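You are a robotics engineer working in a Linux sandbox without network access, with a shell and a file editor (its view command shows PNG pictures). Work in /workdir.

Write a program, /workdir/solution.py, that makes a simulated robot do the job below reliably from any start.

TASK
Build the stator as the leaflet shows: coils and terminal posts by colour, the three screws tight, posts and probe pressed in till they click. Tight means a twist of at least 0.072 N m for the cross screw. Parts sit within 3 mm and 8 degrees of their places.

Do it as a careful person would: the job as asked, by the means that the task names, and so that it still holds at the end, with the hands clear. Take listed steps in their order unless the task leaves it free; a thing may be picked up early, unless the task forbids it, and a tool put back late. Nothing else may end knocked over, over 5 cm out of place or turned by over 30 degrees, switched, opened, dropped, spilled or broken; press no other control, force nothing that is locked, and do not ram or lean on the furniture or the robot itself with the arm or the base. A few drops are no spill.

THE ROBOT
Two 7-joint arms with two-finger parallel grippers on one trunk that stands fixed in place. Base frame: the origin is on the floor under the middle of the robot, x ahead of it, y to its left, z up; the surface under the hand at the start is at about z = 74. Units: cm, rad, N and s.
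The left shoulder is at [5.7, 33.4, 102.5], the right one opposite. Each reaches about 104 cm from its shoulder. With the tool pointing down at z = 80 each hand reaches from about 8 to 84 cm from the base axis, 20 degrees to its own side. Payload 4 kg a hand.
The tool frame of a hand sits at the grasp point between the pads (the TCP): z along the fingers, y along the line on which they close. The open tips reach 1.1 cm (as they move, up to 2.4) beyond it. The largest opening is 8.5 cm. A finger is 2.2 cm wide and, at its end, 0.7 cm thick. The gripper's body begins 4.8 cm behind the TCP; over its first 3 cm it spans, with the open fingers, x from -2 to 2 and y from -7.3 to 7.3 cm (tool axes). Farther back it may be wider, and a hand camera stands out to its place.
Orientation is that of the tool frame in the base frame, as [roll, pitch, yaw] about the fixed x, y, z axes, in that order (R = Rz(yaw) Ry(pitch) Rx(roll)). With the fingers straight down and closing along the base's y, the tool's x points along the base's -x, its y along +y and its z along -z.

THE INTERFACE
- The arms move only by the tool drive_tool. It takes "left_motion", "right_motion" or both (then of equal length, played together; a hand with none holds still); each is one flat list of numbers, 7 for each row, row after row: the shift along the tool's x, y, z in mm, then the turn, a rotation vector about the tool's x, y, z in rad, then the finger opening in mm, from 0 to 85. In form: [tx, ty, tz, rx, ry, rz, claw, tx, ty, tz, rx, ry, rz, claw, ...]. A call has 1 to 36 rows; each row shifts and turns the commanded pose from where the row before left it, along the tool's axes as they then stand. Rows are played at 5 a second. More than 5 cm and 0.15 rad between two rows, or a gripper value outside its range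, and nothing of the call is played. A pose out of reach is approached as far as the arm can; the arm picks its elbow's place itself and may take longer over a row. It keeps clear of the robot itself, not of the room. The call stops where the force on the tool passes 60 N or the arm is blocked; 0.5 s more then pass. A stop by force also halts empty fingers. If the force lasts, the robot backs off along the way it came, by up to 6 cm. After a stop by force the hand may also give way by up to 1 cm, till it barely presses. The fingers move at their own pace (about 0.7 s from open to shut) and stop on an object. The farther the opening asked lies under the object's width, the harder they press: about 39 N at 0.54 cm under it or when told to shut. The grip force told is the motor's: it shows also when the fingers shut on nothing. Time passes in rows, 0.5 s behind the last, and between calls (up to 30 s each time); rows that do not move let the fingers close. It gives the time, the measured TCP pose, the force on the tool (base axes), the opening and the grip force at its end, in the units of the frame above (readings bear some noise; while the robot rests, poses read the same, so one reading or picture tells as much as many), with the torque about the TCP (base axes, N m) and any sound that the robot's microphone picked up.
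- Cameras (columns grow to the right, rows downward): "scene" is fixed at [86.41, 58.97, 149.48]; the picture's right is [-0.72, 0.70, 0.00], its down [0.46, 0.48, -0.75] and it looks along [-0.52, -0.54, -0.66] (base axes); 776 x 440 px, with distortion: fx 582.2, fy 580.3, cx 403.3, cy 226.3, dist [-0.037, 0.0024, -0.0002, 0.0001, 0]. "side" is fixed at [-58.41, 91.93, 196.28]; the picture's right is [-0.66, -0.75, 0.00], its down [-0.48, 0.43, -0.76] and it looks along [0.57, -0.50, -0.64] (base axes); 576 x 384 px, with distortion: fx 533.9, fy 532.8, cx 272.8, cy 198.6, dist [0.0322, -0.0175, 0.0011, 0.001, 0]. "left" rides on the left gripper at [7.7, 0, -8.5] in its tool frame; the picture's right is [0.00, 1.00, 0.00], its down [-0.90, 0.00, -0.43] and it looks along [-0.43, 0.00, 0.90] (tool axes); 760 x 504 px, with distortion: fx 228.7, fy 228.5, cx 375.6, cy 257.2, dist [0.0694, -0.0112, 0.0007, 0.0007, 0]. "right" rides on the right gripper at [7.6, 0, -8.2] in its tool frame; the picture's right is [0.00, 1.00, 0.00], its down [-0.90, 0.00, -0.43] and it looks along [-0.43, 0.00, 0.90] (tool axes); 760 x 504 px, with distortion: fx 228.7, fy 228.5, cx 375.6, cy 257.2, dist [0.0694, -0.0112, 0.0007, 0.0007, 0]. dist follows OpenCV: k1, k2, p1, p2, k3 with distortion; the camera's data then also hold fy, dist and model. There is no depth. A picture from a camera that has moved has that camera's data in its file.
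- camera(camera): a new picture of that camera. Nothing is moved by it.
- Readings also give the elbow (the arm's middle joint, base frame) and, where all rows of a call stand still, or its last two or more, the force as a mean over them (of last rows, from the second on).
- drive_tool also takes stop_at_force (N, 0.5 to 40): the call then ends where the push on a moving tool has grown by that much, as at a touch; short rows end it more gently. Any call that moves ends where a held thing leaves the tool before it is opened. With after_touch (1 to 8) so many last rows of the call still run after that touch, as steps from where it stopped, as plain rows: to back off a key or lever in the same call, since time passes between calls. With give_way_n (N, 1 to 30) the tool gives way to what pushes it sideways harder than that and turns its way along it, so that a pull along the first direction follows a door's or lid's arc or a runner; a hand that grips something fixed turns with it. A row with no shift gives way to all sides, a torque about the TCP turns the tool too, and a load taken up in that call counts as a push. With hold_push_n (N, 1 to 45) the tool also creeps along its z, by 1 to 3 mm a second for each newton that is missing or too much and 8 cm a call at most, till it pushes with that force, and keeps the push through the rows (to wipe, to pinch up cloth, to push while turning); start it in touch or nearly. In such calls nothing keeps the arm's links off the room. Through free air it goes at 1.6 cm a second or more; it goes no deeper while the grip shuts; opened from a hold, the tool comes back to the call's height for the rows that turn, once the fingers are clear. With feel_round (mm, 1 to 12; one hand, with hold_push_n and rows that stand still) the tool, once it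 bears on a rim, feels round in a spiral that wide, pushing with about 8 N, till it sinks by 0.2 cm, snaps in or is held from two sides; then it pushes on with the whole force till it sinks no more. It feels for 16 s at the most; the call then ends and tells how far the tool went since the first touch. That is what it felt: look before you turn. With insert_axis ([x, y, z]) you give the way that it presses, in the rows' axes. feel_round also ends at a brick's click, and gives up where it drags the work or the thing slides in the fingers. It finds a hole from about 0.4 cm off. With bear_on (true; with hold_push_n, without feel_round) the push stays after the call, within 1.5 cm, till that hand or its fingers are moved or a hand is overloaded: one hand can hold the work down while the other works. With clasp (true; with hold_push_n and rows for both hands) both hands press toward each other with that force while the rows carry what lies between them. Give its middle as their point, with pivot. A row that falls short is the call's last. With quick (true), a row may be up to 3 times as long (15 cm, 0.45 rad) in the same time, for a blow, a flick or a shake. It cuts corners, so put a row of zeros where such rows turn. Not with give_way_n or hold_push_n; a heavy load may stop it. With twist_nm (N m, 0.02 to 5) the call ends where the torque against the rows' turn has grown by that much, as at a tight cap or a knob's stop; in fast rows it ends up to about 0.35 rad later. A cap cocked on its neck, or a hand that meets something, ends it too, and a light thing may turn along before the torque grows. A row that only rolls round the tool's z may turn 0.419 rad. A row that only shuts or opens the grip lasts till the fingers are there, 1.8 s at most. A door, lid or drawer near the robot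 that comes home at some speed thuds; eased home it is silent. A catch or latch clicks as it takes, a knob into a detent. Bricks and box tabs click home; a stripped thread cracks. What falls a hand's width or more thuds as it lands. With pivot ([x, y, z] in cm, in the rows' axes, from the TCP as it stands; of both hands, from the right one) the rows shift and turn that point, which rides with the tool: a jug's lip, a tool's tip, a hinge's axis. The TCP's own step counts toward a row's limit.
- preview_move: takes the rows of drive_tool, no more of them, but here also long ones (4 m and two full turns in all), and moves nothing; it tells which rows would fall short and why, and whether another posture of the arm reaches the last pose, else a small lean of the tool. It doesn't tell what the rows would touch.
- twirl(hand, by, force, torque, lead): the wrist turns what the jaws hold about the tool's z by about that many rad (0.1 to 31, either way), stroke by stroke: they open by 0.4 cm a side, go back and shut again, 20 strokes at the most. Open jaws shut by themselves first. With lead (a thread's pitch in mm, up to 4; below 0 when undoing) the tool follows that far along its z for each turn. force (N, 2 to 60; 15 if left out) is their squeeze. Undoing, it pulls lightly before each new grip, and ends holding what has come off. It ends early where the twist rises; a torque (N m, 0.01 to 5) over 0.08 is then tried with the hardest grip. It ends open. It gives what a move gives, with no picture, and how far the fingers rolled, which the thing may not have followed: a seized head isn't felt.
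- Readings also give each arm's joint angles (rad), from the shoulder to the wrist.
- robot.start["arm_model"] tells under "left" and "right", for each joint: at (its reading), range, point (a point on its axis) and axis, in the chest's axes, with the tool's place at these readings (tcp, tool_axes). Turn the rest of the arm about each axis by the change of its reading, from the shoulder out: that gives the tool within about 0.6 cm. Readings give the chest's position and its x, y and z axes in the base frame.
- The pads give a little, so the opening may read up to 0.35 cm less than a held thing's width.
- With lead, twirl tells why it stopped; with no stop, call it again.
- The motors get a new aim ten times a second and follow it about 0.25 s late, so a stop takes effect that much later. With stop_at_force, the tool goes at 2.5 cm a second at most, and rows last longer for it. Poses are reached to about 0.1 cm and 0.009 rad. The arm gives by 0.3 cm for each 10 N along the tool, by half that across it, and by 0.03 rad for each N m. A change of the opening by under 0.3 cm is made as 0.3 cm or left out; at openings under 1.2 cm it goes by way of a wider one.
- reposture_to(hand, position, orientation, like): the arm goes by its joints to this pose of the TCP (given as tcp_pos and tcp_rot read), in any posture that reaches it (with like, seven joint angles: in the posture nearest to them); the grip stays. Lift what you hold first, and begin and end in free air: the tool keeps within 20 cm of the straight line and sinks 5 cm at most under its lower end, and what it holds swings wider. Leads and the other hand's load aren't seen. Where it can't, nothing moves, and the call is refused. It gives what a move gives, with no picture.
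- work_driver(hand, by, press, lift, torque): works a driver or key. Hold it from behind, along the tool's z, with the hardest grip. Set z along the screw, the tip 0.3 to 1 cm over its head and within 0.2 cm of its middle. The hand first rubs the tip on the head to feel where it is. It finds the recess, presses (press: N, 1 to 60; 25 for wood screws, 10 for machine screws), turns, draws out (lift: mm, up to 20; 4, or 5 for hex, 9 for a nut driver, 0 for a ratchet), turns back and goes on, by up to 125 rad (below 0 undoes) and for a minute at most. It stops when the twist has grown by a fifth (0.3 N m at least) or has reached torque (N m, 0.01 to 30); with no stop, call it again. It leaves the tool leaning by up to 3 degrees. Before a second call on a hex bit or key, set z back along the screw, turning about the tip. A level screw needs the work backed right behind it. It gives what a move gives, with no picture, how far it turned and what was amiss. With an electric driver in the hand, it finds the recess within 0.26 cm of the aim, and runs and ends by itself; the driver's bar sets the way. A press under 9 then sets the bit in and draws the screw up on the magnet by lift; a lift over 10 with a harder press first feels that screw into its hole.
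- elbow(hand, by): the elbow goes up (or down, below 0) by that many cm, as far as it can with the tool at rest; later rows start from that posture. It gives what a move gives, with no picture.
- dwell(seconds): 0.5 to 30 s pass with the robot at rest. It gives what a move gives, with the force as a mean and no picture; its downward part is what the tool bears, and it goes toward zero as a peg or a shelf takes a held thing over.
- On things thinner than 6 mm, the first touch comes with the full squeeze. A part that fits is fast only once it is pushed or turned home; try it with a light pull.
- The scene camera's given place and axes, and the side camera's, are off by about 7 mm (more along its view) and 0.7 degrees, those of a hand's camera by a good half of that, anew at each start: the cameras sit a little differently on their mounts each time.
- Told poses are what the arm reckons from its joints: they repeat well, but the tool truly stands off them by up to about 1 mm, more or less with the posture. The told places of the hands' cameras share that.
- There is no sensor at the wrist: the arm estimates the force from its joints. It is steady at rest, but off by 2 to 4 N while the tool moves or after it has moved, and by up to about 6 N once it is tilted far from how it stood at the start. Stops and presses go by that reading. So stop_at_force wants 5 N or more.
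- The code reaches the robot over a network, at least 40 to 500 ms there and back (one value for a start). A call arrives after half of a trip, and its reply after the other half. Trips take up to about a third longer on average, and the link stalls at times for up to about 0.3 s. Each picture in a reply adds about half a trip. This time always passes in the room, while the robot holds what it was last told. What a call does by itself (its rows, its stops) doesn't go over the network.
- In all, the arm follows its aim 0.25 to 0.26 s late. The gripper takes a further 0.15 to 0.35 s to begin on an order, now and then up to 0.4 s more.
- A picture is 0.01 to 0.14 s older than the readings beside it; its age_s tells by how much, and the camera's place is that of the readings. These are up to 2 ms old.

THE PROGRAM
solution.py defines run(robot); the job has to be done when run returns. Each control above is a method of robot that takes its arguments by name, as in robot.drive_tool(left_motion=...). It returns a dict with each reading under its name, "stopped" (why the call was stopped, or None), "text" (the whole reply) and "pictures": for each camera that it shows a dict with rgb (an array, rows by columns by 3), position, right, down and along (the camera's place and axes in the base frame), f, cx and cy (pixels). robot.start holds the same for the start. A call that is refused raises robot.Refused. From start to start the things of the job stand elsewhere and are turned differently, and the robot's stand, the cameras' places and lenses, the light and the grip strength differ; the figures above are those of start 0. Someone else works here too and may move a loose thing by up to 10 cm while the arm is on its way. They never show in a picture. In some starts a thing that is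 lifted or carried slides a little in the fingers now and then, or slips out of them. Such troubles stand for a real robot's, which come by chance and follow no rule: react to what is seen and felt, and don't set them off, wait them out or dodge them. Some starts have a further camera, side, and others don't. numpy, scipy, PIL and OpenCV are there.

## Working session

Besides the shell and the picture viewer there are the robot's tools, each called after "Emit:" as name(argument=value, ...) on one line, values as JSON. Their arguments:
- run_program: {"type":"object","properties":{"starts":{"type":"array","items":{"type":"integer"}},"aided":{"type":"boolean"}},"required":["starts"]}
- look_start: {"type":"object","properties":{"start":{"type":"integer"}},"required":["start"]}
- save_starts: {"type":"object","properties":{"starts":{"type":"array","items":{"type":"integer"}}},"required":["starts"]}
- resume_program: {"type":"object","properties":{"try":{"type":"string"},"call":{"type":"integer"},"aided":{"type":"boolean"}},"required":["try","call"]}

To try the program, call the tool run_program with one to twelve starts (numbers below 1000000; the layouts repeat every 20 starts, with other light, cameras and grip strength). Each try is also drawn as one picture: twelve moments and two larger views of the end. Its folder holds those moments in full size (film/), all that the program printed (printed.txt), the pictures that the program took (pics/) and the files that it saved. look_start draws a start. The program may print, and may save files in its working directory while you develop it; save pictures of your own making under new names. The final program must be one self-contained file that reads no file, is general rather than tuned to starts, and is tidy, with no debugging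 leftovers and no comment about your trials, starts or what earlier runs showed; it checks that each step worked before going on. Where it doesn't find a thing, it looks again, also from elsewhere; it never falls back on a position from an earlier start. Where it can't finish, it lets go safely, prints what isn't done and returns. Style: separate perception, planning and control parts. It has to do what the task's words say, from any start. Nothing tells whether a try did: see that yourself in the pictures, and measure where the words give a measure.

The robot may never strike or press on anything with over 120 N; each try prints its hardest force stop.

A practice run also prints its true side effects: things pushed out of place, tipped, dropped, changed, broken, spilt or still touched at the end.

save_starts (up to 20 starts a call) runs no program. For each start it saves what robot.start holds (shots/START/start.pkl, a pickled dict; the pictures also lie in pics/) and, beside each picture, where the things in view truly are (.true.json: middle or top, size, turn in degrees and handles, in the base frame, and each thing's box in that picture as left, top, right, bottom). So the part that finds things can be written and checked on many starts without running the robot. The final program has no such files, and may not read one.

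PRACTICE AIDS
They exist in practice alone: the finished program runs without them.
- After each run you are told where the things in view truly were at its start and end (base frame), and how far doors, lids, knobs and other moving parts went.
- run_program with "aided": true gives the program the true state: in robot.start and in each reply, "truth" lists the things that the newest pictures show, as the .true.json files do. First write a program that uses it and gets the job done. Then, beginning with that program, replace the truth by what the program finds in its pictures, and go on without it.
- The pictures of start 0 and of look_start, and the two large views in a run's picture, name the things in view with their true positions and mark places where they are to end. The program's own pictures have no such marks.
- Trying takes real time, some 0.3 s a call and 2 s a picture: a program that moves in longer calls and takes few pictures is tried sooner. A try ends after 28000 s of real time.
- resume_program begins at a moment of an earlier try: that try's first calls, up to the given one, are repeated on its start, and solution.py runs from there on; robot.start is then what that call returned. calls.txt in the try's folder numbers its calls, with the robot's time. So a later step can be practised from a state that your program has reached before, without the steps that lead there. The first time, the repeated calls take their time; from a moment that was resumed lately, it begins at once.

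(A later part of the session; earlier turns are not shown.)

Emit:
run_program(starts=[66,67,68,69,70,71,72,73,74,75,76,77], aided=false)

```text
start 66: the program ran to its end; ended at 2311 s after 740 calls; force stops 0; side effects: none; picture: runs/053_start66/film.png
truly, at the start (base frame, cm): stator housing middle [68.7, 7.7, 77.3], turned -114.0 degrees; red stator coil middle [45.2, 15.3, 77.1], turned -122.0 degrees; yellow stator coil middle [68.7, 31.9, 77.1], turned 3.0 degrees; blue stator coil middle [48.0, 27.1, 77.1], turned -103.0 degrees; red stator coil middle [59.6, 33.2, 77.1], turned 26.0 degrees; yellow stator coil middle [54.2, 23.7, 77.1], turned 89.0 degrees; blue stator coil middle [55.1, 17.6, 77.1], turned 171.0 degrees; connection ring middle [50.4, -12.8, 74.9], turned 39.0 degrees; cross screw middle [71.4, -6.9, 74.3], turned -52.0 degrees; cross screw middle [73.9, -10.0, 74.4], turned 29.0 degrees; cross screw middle [68.0, -19.4, 75.4], turned -90.0 degrees; red terminal post middle [76.5, -27.1, 74.7], turned -163.0 degrees; yellow terminal post middle [83.2, -36.0, 74.7], turned 13.0 degrees; blue terminal post middle [77.3, -14.0, 74.7], turned -3.0 degrees; temperature probe middle [76.9, -32.6, 74.7], turned 25.0 degrees; cross screwdriver middle [53.9, -33.2, 75.5], turned -30.0 degrees
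truly, at the end (base frame, cm): stator housing middle [68.8, 7.7, 77.3], turned -113.0 degrees; red stator coil middle [67.5, 4.7, 78.4], turned -113.0 degrees; yellow stator coil middle [70.7, 5.0, 78.4], turned -54.0 degrees; blue stator coil middle [72.0, 8.0, 78.4], turned 7.0 degrees; red stator coil middle [70.1, 10.6, 78.4], turned 68.0 degrees; yellow stator coil middle [66.8, 10.2, 78.4], turned 128.0 degrees; blue stator coil middle [65.6, 7.3, 78.4], turned -173.0 degrees; connection ring middle [67.9, 8.0, 81.5], turned -114.0 degrees; cross screw middle [70.0, 1.7, 80.7], turned -56.0 degrees; cross screw middle [74.0, 10.9, 80.7], turned -71.0 degrees; cross screw middle [63.2, 10.1, 80.7], turned -101.0 degrees; red terminal post middle [68.2, 12.0, 83.2], turned -86.0 degrees; yellow terminal post middle [65.2, 5.0, 83.2], turned -93.0 degrees; blue terminal post middle [72.8, 5.9, 83.2], turned -72.0 degrees; temperature probe middle [66.3, 1.9, 79.8], turned -143.0 degrees; cross screwdriver middle [54.4, -33.9, 75.2], turned -32.0 degrees
The stator is built.

start 67: the program ran to its end; ended at 1886 s after 616 calls; force stops 0; side effects: none; picture: runs/053_start67/film.png
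truly, at the start (base frame, cm): stator housing middle [52.0, 8.3, 77.3], turned -110.0 degrees; red stator coil middle [45.4, 24.1, 77.1], turned -95.0 degrees; yellow stator coil middle [54.5, 32.0, 77.1], turned -86.0 degrees; blue stator coil middle [34.2, 39.7, 77.1], turned -45.0 degrees; red stator coil middle [56.0, 38.6, 77.1], turned 12.0 degrees; yellow stator coil middle [58.2, 21.8, 77.1], turned 103.0 degrees; blue stator coil middle [38.6, 31.6, 77.1], turned 120.0 degrees; connection ring middle [42.6, -15.2, 74.9], turned 166.0 degrees; cross screw middle [60.3, -6.2, 74.3], turned -101.0 degrees; cross screw middle [53.0, -9.0, 74.3], turned 144.0 degrees; cross screw middle [61.9, -20.9, 74.3], turned 12.0 degrees; red terminal post middle [54.2, -26.3, 74.7], turned 165.0 degrees; yellow terminal post middle [73.3, -28.6, 74.7], turned -1.0 degrees; blue terminal post middle [67.6, -23.3, 74.7], turned 110.0 degrees; temperature probe middle [70.2, -34.0, 74.7], turned 89.0 degrees; cross screwdriver middle [47.6, -35.4, 75.5], turned -14.0 degrees
truly, at the end (base frame, cm): stator housing middle [52.0, 8.4, 77.3], turned -110.0 degrees; red stator coil middle [51.0, 5.3, 78.4], turned -110.0 degrees; yellow stator coil middle [54.2, 5.9, 78.4], turned -50.0 degrees; blue stator coil middle [55.3, 8.9, 78.4], turned 9.0 degrees; red stator coil middle [53.2, 11.4, 78.4], turned 71.0 degrees; yellow stator coil middle [50.0, 10.8, 78.4], turned 130.0 degrees; blue stator coil middle [48.9, 7.8, 78.4], turned -170.0 degrees; connection ring middle [51.3, 8.7, 81.5], turned -110.0 degrees; cross screw middle [46.3, 10.4, 80.7], turned 65.0 degrees; cross screw middle [57.0, 11.9, 80.7], turned 17.0 degrees; cross screw middle [53.6, 2.5, 80.7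], turned -84.0 degrees; red terminal post middle [51.3, 12.7, 83.2], turned -49.0 degrees; yellow terminal post middle [48.7, 5.5, 83.2], turned -50.0 degrees; blue terminal post middle [56.2, 6.9, 83.2], turned -108.0 degrees; temperature probe middle [49.9, 2.4, 79.8], turned -33.0 degrees; cross screwdriver middle [47.7, -34.2, 75.6], turned -14.0 degrees
The stator is built.

start 68: the program ran to its end; ended at 2574 s after 892 calls; force stops 0; side effects: none; picture: runs/053_start68/film.png
truly, at the start (base frame, cm): stator housing middle [42.6, 3.6, 77.3], turned 180.0 degrees; red stator coil middle [33.2, 16.4, 77.1], turned 84.0 degrees; yellow stator coil middle [41.6, 28.2, 77.1], turned 142.0 degrees; blue stator coil middle [28.3, 41.5, 77.1], turned -83.0 degrees; red stator coil middle [39.4, 35.1, 77.1], turned -66.0 degrees; yellow stator coil middle [42.0, 20.0, 77.1], turned 167.0 degrees; blue stator coil middle [32.1, 31.2, 77.1], turned 165.0 degrees; connection ring middle [35.3, -16.6, 74.9], turned 81.0 degrees; cross screw middle [60.7, -16.7, 74.3], turned -131.0 degrees; cross screw middle [53.8, -4.2, 74.3], turned -2.0 degrees; cross screw middle [44.9, -14.2, 74.3], turned -70.0 degrees; red terminal post middle [67.2, -27.5, 74.7], turned -93.0 degrees; yellow terminal post middle [48.5, -30.9, 74.7], turned -95.0 degrees; blue terminal post middle [58.9, -23.3, 74.7], turned 21.0 degrees; temperature probe middle [56.2, -44.9, 74.7], turned 16.0 degrees; leaflet middle [70.7, 11.0, 87.3], turned -101.0 degrees
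truly, at the end (base frame, cm): stator housing middle [42.6, 3.6, 77.3], turned 180.0 degrees; red stator coil middle [45.8, 3.6, 78.4], turned -2.0 degrees; yellow stator coil middle [44.2, 6.4, 78.4], turned 59.0 degrees; blue stator coil middle [44.2, 0.8, 78.4], turned -59.0 degrees; red stator coil middle [39.4, 3.7, 78.4], turned -180.0 degrees; yellow stator coil middle [41.0, 0.8, 78.4], turned -120.0 degrees; blue stator coil middle [41.0, 6.5, 78.4], turned 120.0 degrees; connection ring middle [42.6, 4.4, 81.5], turned 179.0 degrees; cross screw middle [47.6, 0.1, 80.7], turned -70.0 degrees; red terminal post middle [46.4, 5.7, 83.2], turned -102.0 degrees; yellow terminal post middle [38.8, 5.8, 83.2], turned -99.0 degrees; blue terminal post middle [42.5, -0.8, 83.2], turned 149.0 degrees; temperature probe middle [36.3, 3.6, 79.8], turned -104.0 degrees; cross screwdriver middle [36.1, -29.1, 75.3], turned 9.0 degrees
yellow coils: the yellow coil has got away
screw 1: the screw has got away
tightening screw 1: the screwdriver has got away
tightening screw 2: the screwdriver has got away
blue post: the blue post has got away
The stator is built.

start 69: the program ran to its end; ended at 1856 s after 614 calls; force stops 0; side effects: none; picture: runs/053_start69/film.png
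truly, at the start (base frame, cm): stator housing middle [41.6, 5.4, 77.3], turned -152.0 degrees; red stator coil middle [28.9, 19.9, 77.1], turned -28.0 degrees; yellow stator coil middle [49.6, 26.5, 77.1], turned 104.0 degrees; blue stator coil middle [38.9, 37.9, 77.1], turned 179.0 degrees; red stator coil middle [57.5, 28.5, 77.1], turned -81.0 degrees; yellow stator coil middle [47.1, 19.3, 77.1], turned -147.0 degrees; blue stator coil middle [35.7, 31.0, 77.1], turned -33.0 degrees; connection ring middle [33.8, -13.1, 74.9], turned -83.0 degrees; cross screw middle [67.4, -10.3, 74.3], turned 26.0 degrees; cross screw middle [59.6, -6.6, 74.3], turned -75.0 degrees; cross screw middle [56.4, -18.2, 74.3], turned 37.0 degrees; red terminal post middle [66.5, -32.5, 74.7], turned 23.0 degrees; yellow terminal post middle [66.4, -14.6, 74.7], turned -123.0 degrees; blue terminal post middle [73.1, -10.8, 74.7], turned 127.0 degrees; temperature probe middle [39.8, -38.4, 74.7], turned -129.0 degrees; cross screwdriver middle [35.9, -28.6, 75.5], turned -21.0 degrees
truly, at the end (base frame, cm): stator housing middle [41.6, 5.4, 77.3], turned -152.0 degrees; red stator coil middle [44.4, 6.9, 78.4], turned 27.0 degrees; yellow stator coil middle [41.7, 8.6, 78.4], turned 86.0 degrees; blue stator coil middle [38.8, 7.1, 78.4], turned 148.0 degrees; red stator coil middle [38.7, 3.9, 78.4], turned -154.0 degrees; yellow stator coil middle [41.4, 2.1, 78.4], turned -93.0 degrees; blue stator coil middle [44.3, 3.6, 78.4], turned -33.0 degrees; connection ring middle [41.2, 6.1, 81.5], turned -153.0 degrees; cross screw middle [47.6, 4.6, 80.7], turned -66.0 degrees; cross screw middle [38.8, -0.1, 80.7], turned -133.0 degrees; cross screw middle [38.7, 10.8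, 80.7], turned 117.0 degrees; red terminal post middle [44.0, 9.0, 83.2], turned -79.0 degrees; yellow terminal post middle [37.2, 5.5, 83.2], turned -93.0 degrees; blue terminal post middle [43.6, 1.4, 83.2], turned -86.0 degrees; temperature probe middle [36.0, 2.4, 79.8], turned -77.0 degrees; cross screwdriver middle [35.8, -27.3, 75.3], turned -17.0 degrees
The stator is built.

start 70: the program ran to its end; ended at 3004 s after 940 calls; force stops 0; side effects: none; picture: runs/053_start70/film.png
truly, at the start (base frame, cm): stator housing middle [58.9, 3.5, 77.3], turned 177.0 degrees; red stator coil middle [40.7, 4.4, 77.1], turned -141.0 degrees; yellow stator coil middle [38.1, 13.5, 77.1], turned 158.0 degrees; blue stator coil middle [31.0, 31.4, 77.1], turned -121.0 degrees; red stator coil middle [56.2, 36.0, 77.1], turned -146.0 degrees; yellow stator coil middle [43.8, 11.8, 77.1], turned -166.0 degrees; blue stator coil middle [38.8, 23.1, 77.1], turned 133.0 degrees; connection ring middle [41.6, -8.3, 74.9], turned -102.0 degrees; cross screw middle [56.0, -9.2, 74.4], turned 133.0 degrees; cross screw middle [45.6, -18.5, 74.3], turned -129.0 degrees; cross screw middle [61.4, -9.9, 74.3], turned -46.0 degrees; red terminal post middle [68.7, -25.6, 74.7], turned -89.0 degrees; yellow terminal post middle [72.0, -31.7, 74.7], turned -145.0 degrees; blue terminal post middle [51.8, -29.9, 74.7], turned -1.0 degrees; temperature probe middle [66.9, -45.7, 74.7], turned 48.0 degrees; cross screwdriver middle [45.1, -36.8, 75.5], turned -14.0 degrees
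truly, at the end (base frame, cm): stator housing middle [58.9, 3.5, 77.3], turned 177.0 degrees; red stator coil middle [62.1, 3.3, 78.4], turned -3.0 degrees; yellow stator coil middle [57.2, 0.7, 78.4], turned -122.0 degrees; blue stator coil middle [60.4, 0.6, 78.4], turned -62.0 degrees; red stator coil middle [55.7, 3.6, 78.4], turned 176.0 degrees; yellow stator coil middle [60.6, 6.2, 78.4], turned 58.0 degrees; blue stator coil middle [57.4, 6.4, 78.4], turned 117.0 degrees; connection ring middle [58.9, 4.3, 81.5], turned 178.0 degrees; cross screw middle [63.7, -0.3, 80.7], turned 107.0 degrees; cross screw middle [59.2, 9.6, 80.7], turned 172.0 degrees; cross screw middle [53.7, 0.2, 80.7], turned -163.0 degrees; red terminal post middle [62.8, 5.5, 83.2], turned -123.0 degrees; yellow terminal post middle [55.1, 5.8, 83.2], turned -121.0 degrees; blue terminal post middle [58.7, -1.0, 83.2], turned -134.0 degrees; temperature probe middle [52.6, 3.8, 79.8], turned -108.0 degrees; cross screwdriver middle [46.0, -36.6, 75.3], turned -10.0 degrees
blue coils: the blue coil has got away
tightening screw 2: the screwdriver has got away
tightening screw 2: the handover failed
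probe: the probe has got away
The stator is built.

start 71: the program ran to its end; ended at 2295 s after 769 calls; force stops 0; side effects: none; picture: runs/053_start71/film.png
truly, at the start (base frame, cm): stator housing middle [37.1, -8.2, 77.3], turned 13.0 degrees; red stator coil middle [28.7, 8.0, 77.1], turned -60.0 degrees; yellow stator coil middle [47.1, 17.6, 77.1], turned -27.0 degrees; blue stator coil middle [30.9, 27.7, 77.1], turned -159.0 degrees; red stator coil middle [53.4, 24.1, 77.1], turned -99.0 degrees; yellow stator coil middle [46.4, 7.5, 77.1], turned -33.0 degrees; blue stator coil middle [39.9, 5.3, 77.1], turned 149.0 degrees; connection ring middle [36.2, -29.6, 74.9], turned 28.0 degrees; cross screw middle [58.2, -25.9, 74.3], turned -94.0 degrees; cross screw middle [53.0, -25.8, 75.4], turned -90.0 degrees; cross screw middle [47.2, -38.7, 74.3], turned 39.0 degrees; red terminal post middle [64.6, -34.0, 74.7], turned 84.0 degrees; yellow terminal post middle [59.1, -40.4, 74.7], turned 24.0 degrees; blue terminal post middle [58.7, -35.9, 74.7], turned 34.0 degrees; temperature probe middle [54.1, -51.9, 74.7], turned -98.0 degrees; cross screwdriver middle [38.8, -45.2, 75.5], turned 9.0 degrees
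truly, at the end (base frame, cm): stator housing middle [37.2, -8.3, 77.3], turned 13.0 degrees; red stator coil middle [40.3, -7.6, 78.4], turned 15.0 degrees; yellow stator coil middle [36.3, -11.4, 78.4], turned -107.0 degrees; blue stator coil middle [39.3, -10.7, 78.4], turned -46.0 degrees; red stator coil middle [34.1, -9.1, 78.4], turned -167.0 degrees; yellow stator coil middle [38.2, -5.2, 78.4], turned 74.0 degrees; blue stator coil middle [35.0, -5.9, 78.4], turned 133.0 degrees; connection ring middle [37.4, -9.1, 81.5], turned 13.0 degrees; cross screw middle [38.6, -14.2, 80.7], turned -167.0 degrees; cross screw middle [41.2, -3.7, 80.7], turned -99.0 degrees; cross screw middle [31.5, -6.0, 80.7], turned -173.0 degrees; red terminal post middle [34.0, -11.3, 83.2], turned -131.0 degrees; yellow terminal post middle [41.4, -9.5, 83.2], turned -137.0 degrees; blue terminal post middle [36.2, -4.0, 83.2], turned -83.0 degrees; temperature probe middle [43.3, -6.8, 79.8], turned -121.0 degrees; cross screwdriver middle [40.6, -45.2, 75.5], turned 9.0 degrees
The stator is built.

start 72: the program ran to its end; ended at 2648 s after 868 calls; force stops 1, the hardest at 60 N; side effects: none; picture: runs/053_start72/film.png
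truly, at the start (base frame, cm): stator housing middle [50.3, 2.5, 77.3], turned -11.0 degrees; red stator coil middle [46.3, 15.2, 77.1], turned -17.0 degrees; yellow stator coil middle [49.3, 33.0, 77.1], turned 30.0 degrees; blue stator coil middle [49.7, 22.3, 77.1], turned -177.0 degrees; red stator coil middle [68.6, 33.9, 77.1], turned 44.0 degrees; yellow stator coil middle [61.1, 22.1, 77.1], turned -142.0 degrees; blue stator coil middle [40.1, 23.3, 77.1], turned -113.0 degrees; connection ring middle [45.1, -22.1, 74.9], turned 173.0 degrees; cross screw middle [57.6, -9.2, 74.3], turned -86.0 degrees; cross screw middle [57.0, -14.5, 74.3], turned -77.0 degrees; cross screw middle [57.5, -23.4, 74.3], turned -128.0 degrees; red terminal post middle [63.0, -26.6, 76.1], turned -90.0 degrees; yellow terminal post middle [52.1, -44.4, 74.7], turned -154.0 degrees; blue terminal post middle [77.8, -25.0, 74.7], turned 25.0 degrees; temperature probe middle [69.1, -37.6, 74.7], turned 33.0 degrees; cross screwdriver middle [44.9, -35.3, 75.5], turned -4.0 degrees
truly, at the end (base frame, cm): stator housing middle [51.6, 15.1, 77.3], turned 34.0 degrees; red stator coil middle [54.2, 16.9, 78.4], turned 32.0 degrees; yellow stator coil middle [51.4, 18.3, 78.4], turned 94.0 degrees; blue stator coil middle [48.6, 16.4, 78.4], turned 154.0 degrees; red stator coil middle [48.9, 13.2, 78.4], turned -146.0 degrees; yellow stator coil middle [51.8, 11.8, 78.4], turned -87.0 degrees; blue stator coil middle [54.4, 13.6, 78.4], turned -28.0 degrees; connection ring middle [52.1, 14.2, 81.5], turned 34.0 degrees; cross screw middle [53.8, 20.7, 80.7], turned 61.0 degrees; cross screw middle [45.5, 15.2, 80.7], turned -64.0 degrees; cross screw middle [55.0, 10.0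, 80.7], turned -76.0 degrees; red terminal post middle [49.6, 11.0, 83.2], turned -57.0 degrees; yellow terminal post middle [56.0, 15.3, 83.2], turned -101.0 degrees; blue terminal post middle [49.1, 18.6, 83.2], turned -11.0 degrees; temperature probe middle [56.8, 18.6, 79.8], turned 19.0 degrees; cross screwdriver middle [45.9, -35.6, 75.2], turned -9.0 degrees
yellow coils: the yellow coil has got away
tightening screw 1: the screw doesn't get tight
blue post: the blue post won't go into its hole
probe: the probe has got away
The stator is built.

start 73: the program ran to its end; ended at 2052 s after 650 calls; force stops 0; side effects: none; picture: runs/053_start73/film.png
truly, at the start (base frame, cm): stator housing middle [29.3, 4.2, 77.3], turned 169.0 degrees; red stator coil middle [42.0, 12.6, 77.1], turned 154.0 degrees; yellow stator coil middle [44.8, 34.7, 77.1], turned -61.0 degrees; blue stator coil middle [33.0, 47.3, 77.1], turned -59.0 degrees; red stator coil middle [45.6, 44.2, 77.1], turned -19.0 degrees; yellow stator coil middle [41.9, 28.0, 77.1], turned -162.0 degrees; blue stator coil middle [23.8, 34.1, 77.1], turned -128.0 degrees; connection ring middle [28.5, -15.8, 74.9], turned 25.0 degrees; cross screw middle [39.4, -8.3, 74.3], turned 93.0 degrees; cross screw middle [48.0, -15.8, 75.4], turned -90.0 degrees; cross screw middle [40.9, -25.9, 74.3], turned 14.0 degrees; red terminal post middle [42.0, -22.1, 74.7], turned -2.0 degrees; yellow terminal post middle [62.6, -25.3, 74.7], turned -72.0 degrees; blue terminal post middle [56.8, -20.9, 74.7], turned -48.0 degrees; temperature probe middle [45.9, -40.8, 74.7], turned 68.0 degrees; leaflet middle [63.4, 6.9, 87.3], turned -85.0 degrees
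truly, at the end (base frame, cm): stator housing middle [29.5, 4.1, 77.3], turned 169.0 degrees; red stator coil middle [26.3, 4.8, 78.4], turned 169.0 degrees; yellow stator coil middle [27.3, 1.8, 78.4], turned -131.0 degrees; blue stator coil middle [30.5, 1.1, 78.4], turned -71.0 degrees; red stator coil middle [32.7, 3.6, 78.4], turned -10.0 degrees; yellow stator coil middle [31.6, 6.6, 78.4], turned 48.0 degrees; blue stator coil middle [28.4, 7.2, 78.4], turned 108.0 degrees; connection ring middle [29.7, 5.0, 81.5], turned 169.0 degrees; cross screw middle [33.7, -0.3, 80.7], turned 46.0 degrees; red terminal post middle [33.6, 5.6, 83.2], turned 111.0 degrees; yellow terminal post middle [26.2, 7.1, 83.2], turned -40.0 degrees; blue terminal post middle [28.6, -0.2, 83.2], turned -152.0 degrees; temperature probe middle [23.3, 5.4, 79.8], turned -56.0 degrees; cross screwdriver middle [30.7, -33.8, 75.3], turned 2.0 degrees
The stator is built.

start 74: the program ran to its end; ended at 2706 s after 856 calls; force stops 1, the hardest at 60 N; side effects: none; picture: runs/053_start74/film.png
truly, at the start (base frame, cm): stator housing middle [35.4, -6.1, 77.3], turned 130.0 degrees; red stator coil middle [29.6, 13.3, 77.1], turned 105.0 degrees; yellow stator coil middle [46.0, 10.5, 77.1], turned 180.0 degrees; blue stator coil middle [40.7, 23.2, 77.1], turned -158.0 degrees; red stator coil middle [48.7, 26.6, 77.1], turned 177.0 degrees; yellow stator coil middle [37.3, 9.0, 77.1], turned 89.0 degrees; blue stator coil middle [34.2, 20.8, 77.1], turned -54.0 degrees; connection ring middle [29.8, -28.0, 74.9], turned -42.0 degrees; cross screw middle [50.9, -6.5, 74.4], turned 13.0 degrees; cross screw middle [55.8, -6.7, 74.3], turned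 124.0 degrees; cross screw middle [41.7, -32.0, 74.3], turned -98.0 degrees; red terminal post middle [61.4, -22.3, 74.7], turned 168.0 degrees; yellow terminal post middle [54.0, -37.8, 74.7], turned -179.0 degrees; blue terminal post middle [68.1, -20.0, 74.7], turned -13.0 degrees; temperature probe middle [62.6, -44.2, 74.7], turned -72.0 degrees; leaflet middle [71.5, 5.2, 87.3], turned -89.0 degrees
truly, at the end (base frame, cm): stator housing middle [35.4, -6.1, 77.3], turned 130.0 degrees; red stator coil middle [37.5, -8.6, 78.4], turned -49.0 degrees; yellow stator coil middle [32.2, -6.7, 78.4], turned -169.0 degrees; blue stator coil middle [36.6, -3.1, 78.4], turned 71.0 degrees; red stator coil middle [33.4, -3.7, 78.4], turned 130.0 degrees; yellow stator coil middle [38.6, -5.6, 78.4], turned 10.0 degrees; blue stator coil middle [34.3, -9.1, 78.4], turned -109.0 degrees; connection ring middle [36.1, -5.6, 81.5], turned 130.0 degrees; cross screw middle [29.5, -4.5, 80.7], turned 24.0 degrees; cross screw middle [36.0, -12.2, 80.7], turned -4.0 degrees; cross screw middle [40.1, -2.2, 80.7], turned -98.0 degrees; red terminal post middle [39.5, -7.6, 83.2], turned -77.0 degrees; yellow terminal post middle [34.6, -1.8, 83.2], turned -96.0 degrees; blue terminal post middle [32.0, -9.0, 83.2], turned 70.0 degrees; temperature probe middle [31.4, -1.3, 79.8], turned -152.0 degrees; cross screwdriver middle [32.3, -44.6, 75.3], turned 6.0 degrees
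screw 3: the screw has got away
tightening screw 3: the screwdriver doesn't sit straight in the hand
The stator is built.

start 75: the program ran to its end; ended at 2484 s after 742 calls; force stops 0; side effects: none; picture: runs/053_start75/film.png
truly, at the start (base frame, cm): stator housing middle [48.2, 1.8, 77.3], turned -113.0 degrees; red stator coil middle [36.7, 20.8, 77.1], turned 36.0 degrees; yellow stator coil middle [53.7, 18.1, 77.1], turned 35.0 degrees; blue stator coil middle [31.3, 50.2, 77.1], turned -22.0 degrees; red stator coil middle [32.7, 37.6, 77.1], turned 107.0 degrees; yellow stator coil middle [46.2, 23.6, 77.1], turned -160.0 degrees; blue stator coil middle [40.8, 31.2, 77.1], turned -90.0 degrees; connection ring middle [36.2, -21.0, 74.9], turned 172.0 degrees; cross screw middle [61.4, 2.0, 74.3], turned 21.0 degrees; cross screw middle [63.1, -12.9, 74.3], turned 3.0 degrees; cross screw middle [63.7, -4.8, 74.3], turned -17.0 degrees; red terminal post middle [62.6, -26.9, 74.7], turned -71.0 degrees; yellow terminal post middle [69.3, -23.0, 74.7], turned 4.0 degrees; blue terminal post middle [63.6, -21.2, 74.7], turned 22.0 degrees; temperature probe middle [51.4, -39.4, 74.7], turned 73.0 degrees; leaflet middle [76.7, 5.6, 87.3], turned -93.0 degrees
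truly, at the end (base frame, cm): stator housing middle [48.2, 1.8, 77.3], turned -113.0 degrees; red stator coil middle [49.6, 4.7, 78.4], turned 66.0 degrees; yellow stator coil middle [50.2, -0.8, 78.4], turned -53.0 degrees; blue stator coil middle [51.5, 2.1, 78.4], turned 7.0 degrees; red stator coil middle [46.9, -1.2, 78.4], turned -115.0 degrees; yellow stator coil middle [46.3, 4.4, 78.4], turned 126.0 degrees; blue stator coil middle [45.0, 1.4, 78.4], turned -176.0 degrees; connection ring middle [47.5, 2.2, 81.5], turned -114.0 degrees; cross screw middle [49.4, -4.2, 80.7], turned -165.0 degrees; cross screw middle [42.6, 4.2, 80.7], turned 11.0 degrees; red terminal post middle [47.8, 6.2, 83.2], turned -40.0 degrees; yellow terminal post middle [44.7, -0.8, 83.2], turned -54.0 degrees; blue terminal post middle [52.3, 0.1, 83.2], turned -83.0 degrees; temperature probe middle [45.7, -4.0, 79.8], turned -127.0 degrees; cross screwdriver middle [39.0, -34.9, 75.2], turned 1.0 degrees
tightening screw 1: the screwdriver doesn't sit straight in the hand
The stator is built.

start 76: the program ran to its end; ended at 2311 s after 807 calls; force stops 0; side effects: none; picture: runs/053_start76/film.png
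truly, at the start (base frame, cm): stator housing middle [67.6, -3.1, 77.3], turned -69.0 degrees; red stator coil middle [48.9, 2.6, 77.1], turned 75.0 degrees; yellow stator coil middle [50.0, 26.3, 77.1], turned -164.0 degrees; blue stator coil middle [58.9, 36.0, 77.1], turned 87.0 degrees; red stator coil middle [69.3, 32.6, 77.1], turned -166.0 degrees; yellow stator coil middle [58.5, 13.7, 77.1], turned 46.0 degrees; blue stator coil middle [43.4, 27.4, 77.1], turned -158.0 degrees; connection ring middle [47.7, -20.2, 74.9], turned 168.0 degrees; cross screw middle [53.8, -3.2, 74.3], turned -140.0 degrees; cross screw middle [60.4, -18.1, 74.3], turned -122.0 degrees; cross screw middle [63.0, -25.0, 74.3], turned 115.0 degrees; red terminal post middle [61.9, -32.8, 74.7], turned -160.0 degrees; yellow terminal post middle [57.5, -31.9, 74.7], turned -80.0 degrees; blue terminal post middle [76.8, -29.3, 74.7], turned -160.0 degrees; temperature probe middle [57.7, -25.5, 74.7], turned -180.0 degrees; cross screwdriver middle [50.4, -41.0, 75.5], turned -14.0 degrees
truly, at the end (base frame, cm): stator housing middle [67.6, -3.1, 77.3], turned -69.0 degrees; red stator coil middle [68.8, -6.1, 78.4], turned -70.0 degrees; yellow stator coil middle [70.9, -3.6, 78.4], turned -9.0 degrees; blue stator coil middle [69.6, -0.6, 78.4], turned 51.0 degrees; red stator coil middle [66.4, -0.1, 78.4], turned 111.0 degrees; yellow stator coil middle [64.4, -2.7, 78.4], turned 171.0 degrees; blue stator coil middle [65.6, -5.7, 78.4], turned -129.0 degrees; connection ring middle [66.8, -3.4, 81.5], turned -68.0 degrees; cross screw middle [72.7, -6.5, 80.7], turned 10.0 degrees; cross screw middle [69.0, 2.8, 80.7], turned 180.0 degrees; cross screw middle [61.9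, -5.3, 80.7], turned 179.0 degrees; red terminal post middle [64.2, -0.4, 83.2], turned -125.0 degrees; yellow terminal post middle [67.0, -7.5, 83.2], turned -146.0 degrees; blue terminal post middle [71.7, -1.5, 83.2], turned -134.0 degrees; temperature probe middle [69.9, -9.0, 79.8], turned -125.0 degrees; cross screwdriver middle [50.4, -39.7, 75.3], turned -11.0 degrees
tightening screw 2: the screwdriver doesn't sit straight in the hand
The stator is built.

start 77: the program ran to its end; ended at 2378 s after 766 calls; force stops 0; side effects: none; picture: runs/053_start77/film.png
truly, at the start (base frame, cm): stator housing middle [56.9, 1.6, 77.3], turned -16.0 degrees; red stator coil middle [44.7, 14.9, 77.1], turned -134.0 degrees; yellow stator coil middle [56.1, 29.1, 77.1], turned 111.0 degrees; blue stator coil middle [38.9, 41.0, 77.1], turned 0.0 degrees; red stator coil middle [61.7, 41.9, 77.1], turned 63.0 degrees; yellow stator coil middle [41.4, 8.1, 77.1], turned 31.0 degrees; blue stator coil middle [45.0, 29.0, 77.1], turned -112.0 degrees; connection ring middle [43.4, -16.9, 74.9], turned 20.0 degrees; cross screw middle [72.8, -17.4, 74.3], turned -104.0 degrees; cross screw middle [71.0, -11.4, 74.3], turned 30.0 degrees; cross screw middle [67.8, -19.7, 74.4], turned 118.0 degrees; red terminal post middle [50.9, -35.3, 74.7], turned 171.0 degrees; yellow terminal post middle [45.3, -42.3, 74.7], turned -56.0 degrees; blue terminal post middle [63.0, -23.0, 76.1], turned -90.0 degrees; temperature probe middle [68.9, -36.6, 74.7], turned 141.0 degrees; cross screwdriver middle [50.4, -28.9, 75.5], turned 1.0 degrees
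truly, at the end (base frame, cm): stator housing middle [56.9, 1.6, 77.3], turned -16.0 degrees; red stator coil middle [53.8, 2.5, 78.4], turned 163.0 degrees; yellow stator coil middle [54.5, -0.7, 78.4], turned -137.0 degrees; blue stator coil middle [56.2, 4.7, 78.4], turned 105.0 degrees; red stator coil middle [59.9, 0.7, 78.4], turned -16.0 degrees; yellow stator coil middle [59.2, 3.8, 78.4], turned 41.0 degrees; blue stator coil middle [57.7, -1.5, 78.4], turned -76.0 degrees; connection ring middle [56.6, 0.7, 81.5], turned -17.0 degrees; cross screw middle [55.2, -4.3, 80.7], turned -120.0 degrees; cross screw middle [53.0, 6.3, 80.7], turned -114.0 degrees; cross screw middle [62.6, 3.6, 80.7], turned -137.0 degrees; red terminal post middle [52.6, 0.5, 83.2], turned -91.0 degrees; yellow terminal post middle [59.9, -1.6, 83.2], turned -94.0 degrees; blue terminal post middle [58.1, 5.8, 83.2], turned -63.0 degrees; temperature probe middle [62.9, -0.1, 79.8], turned -92.0 degrees; cross screwdriver middle [50.9, -29.6, 75.2], turned -3.0 degrees
screw 3: the screw has got away
The stator is built.
```

```bash
cd /workdir && ls runs/053_start72 | head -8; grep -n -i "SETBACK\|LOST\|60 N\|passed\|overload\|housing \[" runs/053_start72/log.txt | cut -c1-220
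```

```text
calls.txt
cp_144.pkl
cp_185.pkl
cp_204.pkl
cp_252.pkl
cp_289.pkl
cp_327.pkl
cp_47.pkl
11:[59 t=176 v16] housing [50.31  2.59 74.07] None
19:[82 t=233 v19] housing [50.28  2.59 74.06] None
27:[103 t=268 v22] housing [50.32  2.61 74.03] None
34:[120 t=297 v24]    LOST in reposture_to yellow coil [56.13 33.3  80.09] [1.72, 2.04]
35:[120 t=297 v24] SETBACK yellow coils the yellow coil has got away
40:[135 t=328 v28] housing [50.3   2.61 74.  ] None
48:[156 t=366 v31] housing [50.25  2.6  74.01] None
55:[176 t=406 v34] housing [50.33  2.65 74.  ] None
64:[197 t=453 v37] housing [50.32  2.64 74.01] None
77:[238 t=546 v41] housing [50.31  2.67 74.01] [-0.01  0.  ]
89:[277 t=629 v43] housing [50.34  2.64 74.02] [-0.01  0.  ]
101:[315 t=720 v45] housing [50.38  2.74 73.95] [-0.  0.]
115:[359 t=813 v48] housing [50.25  2.63 73.97] [-0.01  0.  ]
118:[366 t=844 v49] housing [50.31  2.67 73.97] [-0.01 -0.  ]
123:[378 t=884 v51] housing [50.24  2.64 74.  ] [-0.03 -0.  ]
126:[385 t=904 v52] housing [50.27  2.7  74.  ] [-0.03 -0.  ]
131:[397 t=945 v54] housing [50.26  2.6  74.  ] [-0.03 -0.01]
134:[402 t=964 v55] housing [50.27  2.65 73.99] [-0.03 -0.01]
139:[416 t=1003 v57] housing [50.27  2.62 74.  ] [-0.04 -0.01]
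142:[423 t=1034 v58] housing [50.29  2.65 73.98] [-0.04 -0.02]
147:[437 t=1077 v60] housing [50.23  2.66 74.01] [-0.06 -0.02]
150:[444 t=1097 v61] housing [50.26  2.65 73.98] [-0.06 -0.01]
155:[457 t=1137 v63] housing [50.29  2.65 74.  ] [-0.06 -0.01]
158:[465 t=1170 v64] housing [50.25  2.61 74.01] [-0.07 -0.01]
161:[468 t=1208 v64] SETBACK tightening screw 1 the screw doesn't get tight
171:[526 t=1336 v68] housing [50.28  2.59 74.02] [-0.07 -0.02]
179:[542 t=1480 v70] housing [50.29  2.58 74.02] [-0.07 -0.01]
191:[570 t=1697 v73] housing [50.32  2.64 73.99] [-0.07 -0.01]
194:[577 t=1726 v74] housing [50.32  2.67 74.  ] [-0.06 -0.02]
199:[590 t=1772 v76] housing [50.35  2.65 74.  ] [-0.06 -0.02]
202:[597 t=1843 v77] housing [50.32  2.64 73.96] [-0.06 -0.02]
208:[611 t=1921 v79] housing [50.35  2.65 74.  ] [-0.06 -0.01]
211:[618 t=1968 v80] housing [50.33  2.66 74.  ] [-0.07 -0.02]
228:[673 t=2217 v84] housing [50.33  2.66 74.  ] [-0.07 -0.02]
230:[678 t=2226 v85] housing [50.33  2.66 74.  ] [-0.07 -0.02]
232:[683 t=2236 v85] SETBACK blue post the blue post won't go into its hole
233:[685 t=2240 v85]    reposture_to: stopped (left hand): the force on the tool passed its limit at 60 N (the readings are from after the stop) | stops so far: 1, the hardest at 60 N
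234:[685 t=2240 v85] SETBACK in recovery a move was stopped: stopped (left hand): the force on the tool passed its limit at 60 N (the readings are from after the stop); the commanded pose is now the measured one
235:[686 t=2241 v85]    drive_tool: None | stops so far: 1, the hardest at 60 N
236:[687 t=2245 v85]    reposture_to: None | stops so far: 1, the hardest at 60 N
237:[688 t=2247 v85]    reposture_to: None | stops so far: 1, the hardest at 60 N
238:[689 t=2249 v85]    reposture_to: None | stops so far: 1, the hardest at 60 N
239:[690 t=2250 v85]    reposture_to: None | stops so far: 1, the hardest at 60 N
240:[691 t=2252 v85]    drive_tool: None | stops so far: 1, the hardest at 60 N
241:[692 t=2252 v85]    drive_tool: None | stops so far: 1, the hardest at 60 N
242:[693 t=2256 v85]    drive_tool: stopped in row 12 (left hand): the force on the tool changed by as much as was asked | stops so far: 1, the hardest at 60 N
244:[694 t=2257 v85]    drive_tool: None | stops so far: 1, the hardest at 60 N
245:[695 t=2259 v85]    drive_tool: None | stops so far: 1, the hardest at 60 N
246:[696 t=2260 v85]    drive_tool: None | stops so far: 1, the hardest at 60 N
247:[697 t=2266 v85]    reposture_to: None | stops so far: 1, the hardest at 60 N
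249:[699 t=2269 v86]    reposture_to: None | stops so far: 1, the hardest at 60 N
250:[701 t=2273 v87]    reposture_to: None | stops so far: 1, the hardest at 60 N
251:[703 t=2277 v88]    reposture_to: None | stops so far: 1, the hardest at 60 N
253:[705 t=2280 v89]    drive_tool: None | stops so far: 1, the hardest at 60 N
254:[706 t=2284 v89]    reposture_to: None | stops so far: 1, the hardest at 60 N
255:[707 t=2288 v89]    reposture_to: None | stops so far: 1, the hardest at 60 N
257:[709 t=2290 v90]    drive_tool: None | stops so far: 1, the hardest at 60 N
258:[710 t=2291 v90]    drive_tool: None | stops so far: 1, the hardest at 60 N
259:[711 t=2293 v90]    drive_tool: None | stops so far: 1, the hardest at 60 N
260:[712 t=2296 v90]    drive_tool: stopped in row 9 (right hand): the force on the tool changed by as much as was asked | stops so far: 1, the hardest at 60 N
261:[713 t=2297 v90]    drive_tool: None | stops so far: 1, the hardest at 60 N
263:[714 t=2298 v90]    drive_tool: None | stops so far: 1, the hardest at 60 N
264:[715 t=2303 v90]    reposture_to: None | stops so far: 1, the hardest at 60 N
265:[716 t=2310 v90]    reposture_to: None | stops so far: 1, the hardest at 60 N
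266:[717 t=2312 v90]    reposture_to: None | stops so far: 1, the hardest at 60 N
267:[718 t=2317 v90]    reposture_to: None | stops so far: 1, the hardest at 60 N
268:[719 t=2318 v90]    drive_tool: None | stops so far: 1, the hardest at 60 N
269:[720 t=2322 v90]    reposture_to: None | stops so far: 1, the hardest at 60 N
270:[721 t=2323 v90]    drive_tool: None | stops so far: 1, the hardest at 60 N
271:[722 t=2326 v90]    drive_tool: None | stops so far: 1, the hardest at 60 N
272:[723 t=2327 v90]    drive_tool: None | stops so far: 1, the hardest at 60 N
273:[724 t=2328 v90]    drive_tool: None | stops so far: 1, the hardest at 60 N
274:[725 t=2330 v90]    drive_tool: None | stops so far: 1, the hardest at 60 N
276:[726 t=2331 v90]    drive_tool: None | stops so far: 1, the hardest at 60 N
277:[727 t=2333 v90]    drive_tool: None | stops so far: 1, the hardest at 60 N
278:[728 t=2336 v90]    reposture_to: None | stops so far: 1, the hardest at 60 N
279:[729 t=2342 v90]    reposture_to: None | stops so far: 1, the hardest at 60 N
280:[730 t=2344 v90]    reposture_to: None | stops so far: 1, the hardest at 60 N
281:[731 t=2347 v90]    reposture_to: None | stops so far: 1, the hardest at 60 N
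282:[732 t=2347 v91] housing [51.6  15.18 73.97] [-0.07 -0.01]
283:[733 t=2349 v91]    drive_tool: None | stops so far: 1, the hardest at 60 N
284:[734 t=2352 v91]    drive_tool: stopped in row 11 (left hand): the force on the tool changed by as much as was asked | stops so far: 1, the hardest at 60 N
286:[735 t=2361 v91]    drive_tool: stopped in row 3 (left hand): it sank and bears again, or is held from two sides | the left tool went since the first touch: [-0.09, -0.01, 0.03] stops so far: 1, the hardest at 60 N
288:[736 t=2362 v91]    drive_tool: None | stops so far: 1, the hardest at 60 N
289:[737 t=2364 v91]    drive_tool: None | stops so far: 1, the hardest at 60 N
290:[738 t=2366 v91]    drive_tool: None | stops so far: 1, the hardest at 60 N
291:[739 t=2367 v91]    drive_tool: None | stops so far: 1, the hardest at 60 N
292:[740 t=2369 v91]    drive_tool: None | stops so far: 1, the hardest at 60 N
293:[741 t=2372 v91]    drive_tool: stopped in row 12 (left hand): the force on the tool changed by as much as was asked | stops so far: 1, the hardest at 60 N
295:[742 t=2375 v91]    drive_tool: None | heard: snap stops so far: 1, the hardest at 60 N
297:[743 t=2376 v91]    drive_tool: None | stops so far: 1, the hardest at 60 N
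299:[744 t=2379 v91]    drive_tool: None | stops so far: 1, the hardest at 60 N
300:[745 t=2382 v91]    reposture_to: None | stops so far: 1, the hardest at 60 N
301:[746 t=2385 v91]    reposture_to: None | stops so far: 1, the hardest at 60 N
303:[748 t=2386 v92]    drive_tool: None | stops so far: 1, the hardest at 60 N
304:[749 t=2390 v92]    drive_tool: None | stops so far: 1, the hardest at 60 N
305:[750 t=2391 v92]    drive_tool: None | stops so far: 1, the hardest at 60 N
306:[751 t=2392 v92]    drive_tool: None | stops so far: 1, the hardest at 60 N
307:[752 t=2394 v92]    drive_tool: None | stops so far: 1, the hardest at 60 N
309:[753 t=2395 v92]    drive_tool: None | stops so far: 1, the hardest at 60 N
310:[754 t=2397 v92]    reposture_to: None | stops so far: 1, the hardest at 60 N
311:[755 t=2399 v92]    reposture_to: None | stops so far: 1, the hardest at 60 N
312:[756 t=2401 v92]    reposture_to: None | stops so far: 1, the hardest at 60 N
313:[757 t=2401 v93] housing [51.7  15.05 74.03] [-0.07 -0.01]
314:[758 t=2403 v93]    drive_tool: None | stops so far: 1, the hardest at 60 N
315:[759 t=2406 v93]    drive_tool: stopped in row 10 (right hand): the force on the tool changed by as much as was asked | stops so far: 1, the hardest at 60 N
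317:[760 t=2410 v93]    drive_tool: stopped in row 3 (right hand): it sank and bears again, or is held from two sides | the right tool went since the first touch: [-0.05, -0.07, -0.6] stops so far: 1, the hardest at 60 N
319:[761 t=2411 v93]    drive_tool: None | stops so far: 1, the hardest at 60 N
320:[762 t=2412 v93]    drive_tool: None | stops so far: 1, the hardest at 60 N
321:[763 t=2414 v93]    drive_tool: None | stops so far: 1, the hardest at 60 N
322:[764 t=2415 v93]    drive_tool: None | stops so far: 1, the hardest at 60 N
323:[765 t=2416 v93]    drive_tool: None | stops so far: 1, the hardest at 60 N
324:[766 t=2420 v93]    drive_tool: stopped in row 13 (right hand): the force on the tool changed by as much as was asked | stops so far: 1, the hardest at 60 N
326:[767 t=2423 v93]    drive_tool: None | heard: snap stops so far: 1, the hardest at 60 N
328:[768 t=2424 v93]    drive_tool: None | stops so far: 1, the hardest at 60 N
330:[769 t=2427 v93]    reposture_to: None | stops so far: 1, the hardest at 60 N
331:[770 t=2431 v93]    reposture_to: None | stops so far: 1, the hardest at 60 N
333:[772 t=2440 v94]    reposture_to: None | stops so far: 1, the hardest at 60 N
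335:[774 t=2442 v95]    drive_tool: None | stops so far: 1, the hardest at 60 N
336:[775 t=2445 v95]    reposture_to: None | stops so far: 1, the hardest at 60 N
338:[777 t=2447 v96]    drive_tool: None | stops so far: 1, the hardest at 60 N
339:[778 t=2448 v96]    drive_tool: None | stops so far: 1, the hardest at 60 N
340:[779 t=2451 v96]    drive_tool: None | stops so far: 1, the hardest at 60 N
341:[780 t=2453 v96]    drive_tool: stopped in row 9 (right hand): the force on the tool changed by as much as was asked | stops so far: 1, the hardest at 60 N
342:[781 t=2455 v96]    drive_tool: None | stops so far: 1, the hardest at 60 N
344:[782 t=2456 v96]    drive_tool: None | stops so far: 1, the hardest at 60 N
345:[783 t=2460 v96]    reposture_to: None | stops so far: 1, the hardest at 60 N
346:[784 t=2464 v96]    reposture_to: None | stops so far: 1, the hardest at 60 N
347:[785 t=2467 v96]    reposture_to: None | stops so far: 1, the hardest at 60 N
348:[786 t=2469 v96]    drive_tool: None | stops so far: 1, the hardest at 60 N
349:[787 t=2472 v96]    reposture_to: None | stops so far: 1, the hardest at 60 N
350:[788 t=2474 v96]    drive_tool: None | stops so far: 1, the hardest at 60 N
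351:[789 t=2476 v96]    drive_tool: None | stops so far: 1, the hardest at 60 N
352:[790 t=2477 v96]    drive_tool: None | stops so far: 1, the hardest at 60 N
353:[791 t=2478 v96]    drive_tool: None | stops so far: 1, the hardest at 60 N
354:[792 t=2480 v96]    drive_tool: None | stops so far: 1, the hardest at 60 N
356:[793 t=2481 v96]    drive_tool: None | stops so far: 1, the hardest at 60 N
357:[794 t=2483 v96]    drive_tool: None | stops so far: 1, the hardest at 60 N
358:[795 t=2488 v96]    reposture_to: None | stops so far: 1, the hardest at 60 N
359:[796 t=2491 v96]    reposture_to: None | stops so far: 1, the hardest at 60 N
360:[797 t=2493 v96]    reposture_to: None | stops so far: 1, the hardest at 60 N
361:[798 t=2493 v97] housing [51.6  15.21 73.99] [-0.07 -0.01]
362:[799 t=2495 v97]    drive_tool: None | stops so far: 1, the hardest at 60 N
363:[800 t=2496 v97]    drive_tool: None | stops so far: 1, the hardest at 60 N
364:[801 t=2499 v97]    drive_tool: stopped in row 10 (left hand): the force on the tool changed by as much as was asked | stops so far: 1, the hardest at 60 N
366:[802 t=2506 v97]    drive_tool: stopped in row 3 (left hand): it sank and bears again, or is held from two sides | the left tool went since the first touch: [-0.13, -0.03, 0.02] stops so far: 1, the hardest at 60 N
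368:[803 t=2508 v97]    drive_tool: None | stops so far: 1, the hardest at 60 N
369:[804 t=2509 v97]    drive_tool: None | stops so far: 1, the hardest at 60 N
370:[805 t=2510 v97]    drive_tool: None | stops so far: 1, the hardest at 60 N
371:[806 t=2512 v97]    drive_tool: None | stops so far: 1, the hardest at 60 N
372:[807 t=2514 v97]    drive_tool: None | stops so far: 1, the hardest at 60 N
373:[808 t=2514 v97]    drive_tool: None | stops so far: 1, the hardest at 60 N
374:[809 t=2518 v97]    drive_tool: stopped in row 13 (left hand): the force on the tool changed by as much as was asked | stops so far: 1, the hardest at 60 N
376:[810 t=2521 v97]    drive_tool: None | stops so far: 1, the hardest at 60 N
378:[811 t=2524 v97]    drive_tool: None | heard: snap stops so far: 1, the hardest at 60 N
380:[812 t=2525 v97]    drive_tool: None | stops so far: 1, the hardest at 60 N
382:[813 t=2527 v97]    drive_tool: None | stops so far: 1, the hardest at 60 N
383:[814 t=2530 v97]    reposture_to: None | stops so far: 1, the hardest at 60 N
384:[815 t=2534 v97]    reposture_to: None | stops so far: 1, the hardest at 60 N
386:[817 t=2535 v98]    drive_tool: None | stops so far: 1, the hardest at 60 N
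387:[818 t=2536 v98]    drive_tool: None | stops so far: 1, the hardest at 60 N
388:[819 t=2539 v98]    drive_tool: None | stops so far: 1, the hardest at 60 N
389:[820 t=2542 v98]    drive_tool: stopped in row 10 (right hand): the force on the tool changed by as much as was asked | stops so far: 1, the hardest at 60 N
390:[821 t=2543 v98]    drive_tool: None | stops so far: 1, the hardest at 60 N
392:[822 t=2544 v98]    drive_tool: None | stops so far: 1, the hardest at 60 N
393:[823 t=2544 v98]    LOST in reposture_to probe [ 69.13 -37.61  77.59] [0.0, 0.0]
394:[823 t=2544 v98] SETBACK probe the probe has got away
395:[824 t=2549 v98]    drive_tool: None | stops so far: 1, the hardest at 60 N
396:[825 t=2551 v98]    drive_tool: None | stops so far: 1, the hardest at 60 N
398:[827 t=2556 v99]    reposture_to: None | stops so far: 1, the hardest at 60 N
399:[829 t=2559 v100]    drive_tool: None | stops so far: 1, the hardest at 60 N
400:[830 t=2562 v100]    reposture_to: None | stops so far: 1, the hardest at 60 N
402:[832 t=2564 v101]    drive_tool: None | stops so far: 1, the hardest at 60 N
403:[833 t=2565 v101]    drive_tool: None | stops so far: 1, the hardest at 60 N
404:[834 t=2568 v101]    drive_tool: None | stops so far: 1, the hardest at 60 N
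405:[835 t=2570 v101]    drive_tool: stopped in row 11 (right hand): the force on the tool changed by as much as was asked | stops so far: 1, the hardest at 60 N
406:[836 t=2572 v101]    drive_tool: None | stops so far: 1, the hardest at 60 N
408:[837 t=2573 v101]    drive_tool: None | stops so far: 1, the hardest at 60 N
409:[838 t=2577 v101]    reposture_to: None | stops so far: 1, the hardest at 60 N
410:[839 t=2583 v101]    reposture_to: None | stops so far: 1, the hardest at 60 N
411:[840 t=2585 v101]    reposture_to: None | stops so far: 1, the hardest at 60 N
412:[841 t=2587 v101]    drive_tool: None | stops so far: 1, the hardest at 60 N
413:[842 t=2591 v101]    reposture_to: None | stops so far: 1, the hardest at 60 N
414:[843 t=2592 v101]    drive_tool: None | stops so far: 1, the hardest at 60 N
415:[844 t=2595 v101]    drive_tool: None | stops so far: 1, the hardest at 60 N
416:[845 t=2596 v101]    drive_tool: None | stops so far: 1, the hardest at 60 N
418:[846 t=2598 v101]    drive_tool: None | stops so far: 1, the hardest at 60 N
419:[847 t=2600 v101]    drive_tool: None | stops so far: 1, the hardest at 60 N
420:[848 t=2606 v101]    reposture_to: None | stops so far: 1, the hardest at 60 N
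421:[849 t=2609 v101]    reposture_to: None | stops so far: 1, the hardest at 60 N
422:[850 t=2611 v101]    reposture_to: None | stops so far: 1, the hardest at 60 N
423:[851 t=2611 v102] housing [51.58 15.2  73.99] [-0.08 -0.01]
424:[852 t=2613 v102]    drive_tool: None | stops so far: 1, the hardest at 60 N
425:[853 t=2614 v102]    drive_tool: None | stops so far: 1, the hardest at 60 N
426:[854 t=2615 v102]    drive_tool: None | stops so far: 1, the hardest at 60 N
427:[855 t=2618 v102]    drive_tool: stopped in row 13 (left hand): the force on the tool changed by as much as was asked | stops so far: 1, the hardest at 60 N
429:[856 t=2621 v102]    drive_tool: stopped in row 3 (left hand): it sank and bears again, or is held from two sides | the left tool went since the first touch: [0.07, -0.01, -0.53] stops so far: 1, the hardest at 60 N
431:[857 t=2622 v102]    drive_tool: None | stops so far: 1, the hardest at 60 N
432:[858 t=2623 v102]    drive_tool: None | stops so far: 1, the hardest at 60 N
433:[859 t=2624 v102]    drive_tool: None | stops so far: 1, the hardest at 60 N
434:[860 t=2626 v102]    drive_tool: None | stops so far: 1, the hardest at 60 N
435:[861 t=2627 v102]    drive_tool: None | stops so far: 1, the hardest at 60 N
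436:[862 t=2632 v102]    drive_tool: stopped in row 17 (left hand): the force on the tool changed by as much as was asked | stops so far: 1, the hardest at 60 N
438:[863 t=2635 v102]    drive_tool: None | heard: snap stops so far: 1, the hardest at 60 N
440:[864 t=2636 v102]    drive_tool: None | stops so far: 1, the hardest at 60 N
442:[865 t=2639 v102]    reposture_to: None | stops so far: 1, the hardest at 60 N
443:[866 t=2644 v102]    reposture_to: None | stops so far: 1, the hardest at 60 N
446:[868 t=2648 v103]    reposture_to: None | stops so far: 1, the hardest at 60 N
```

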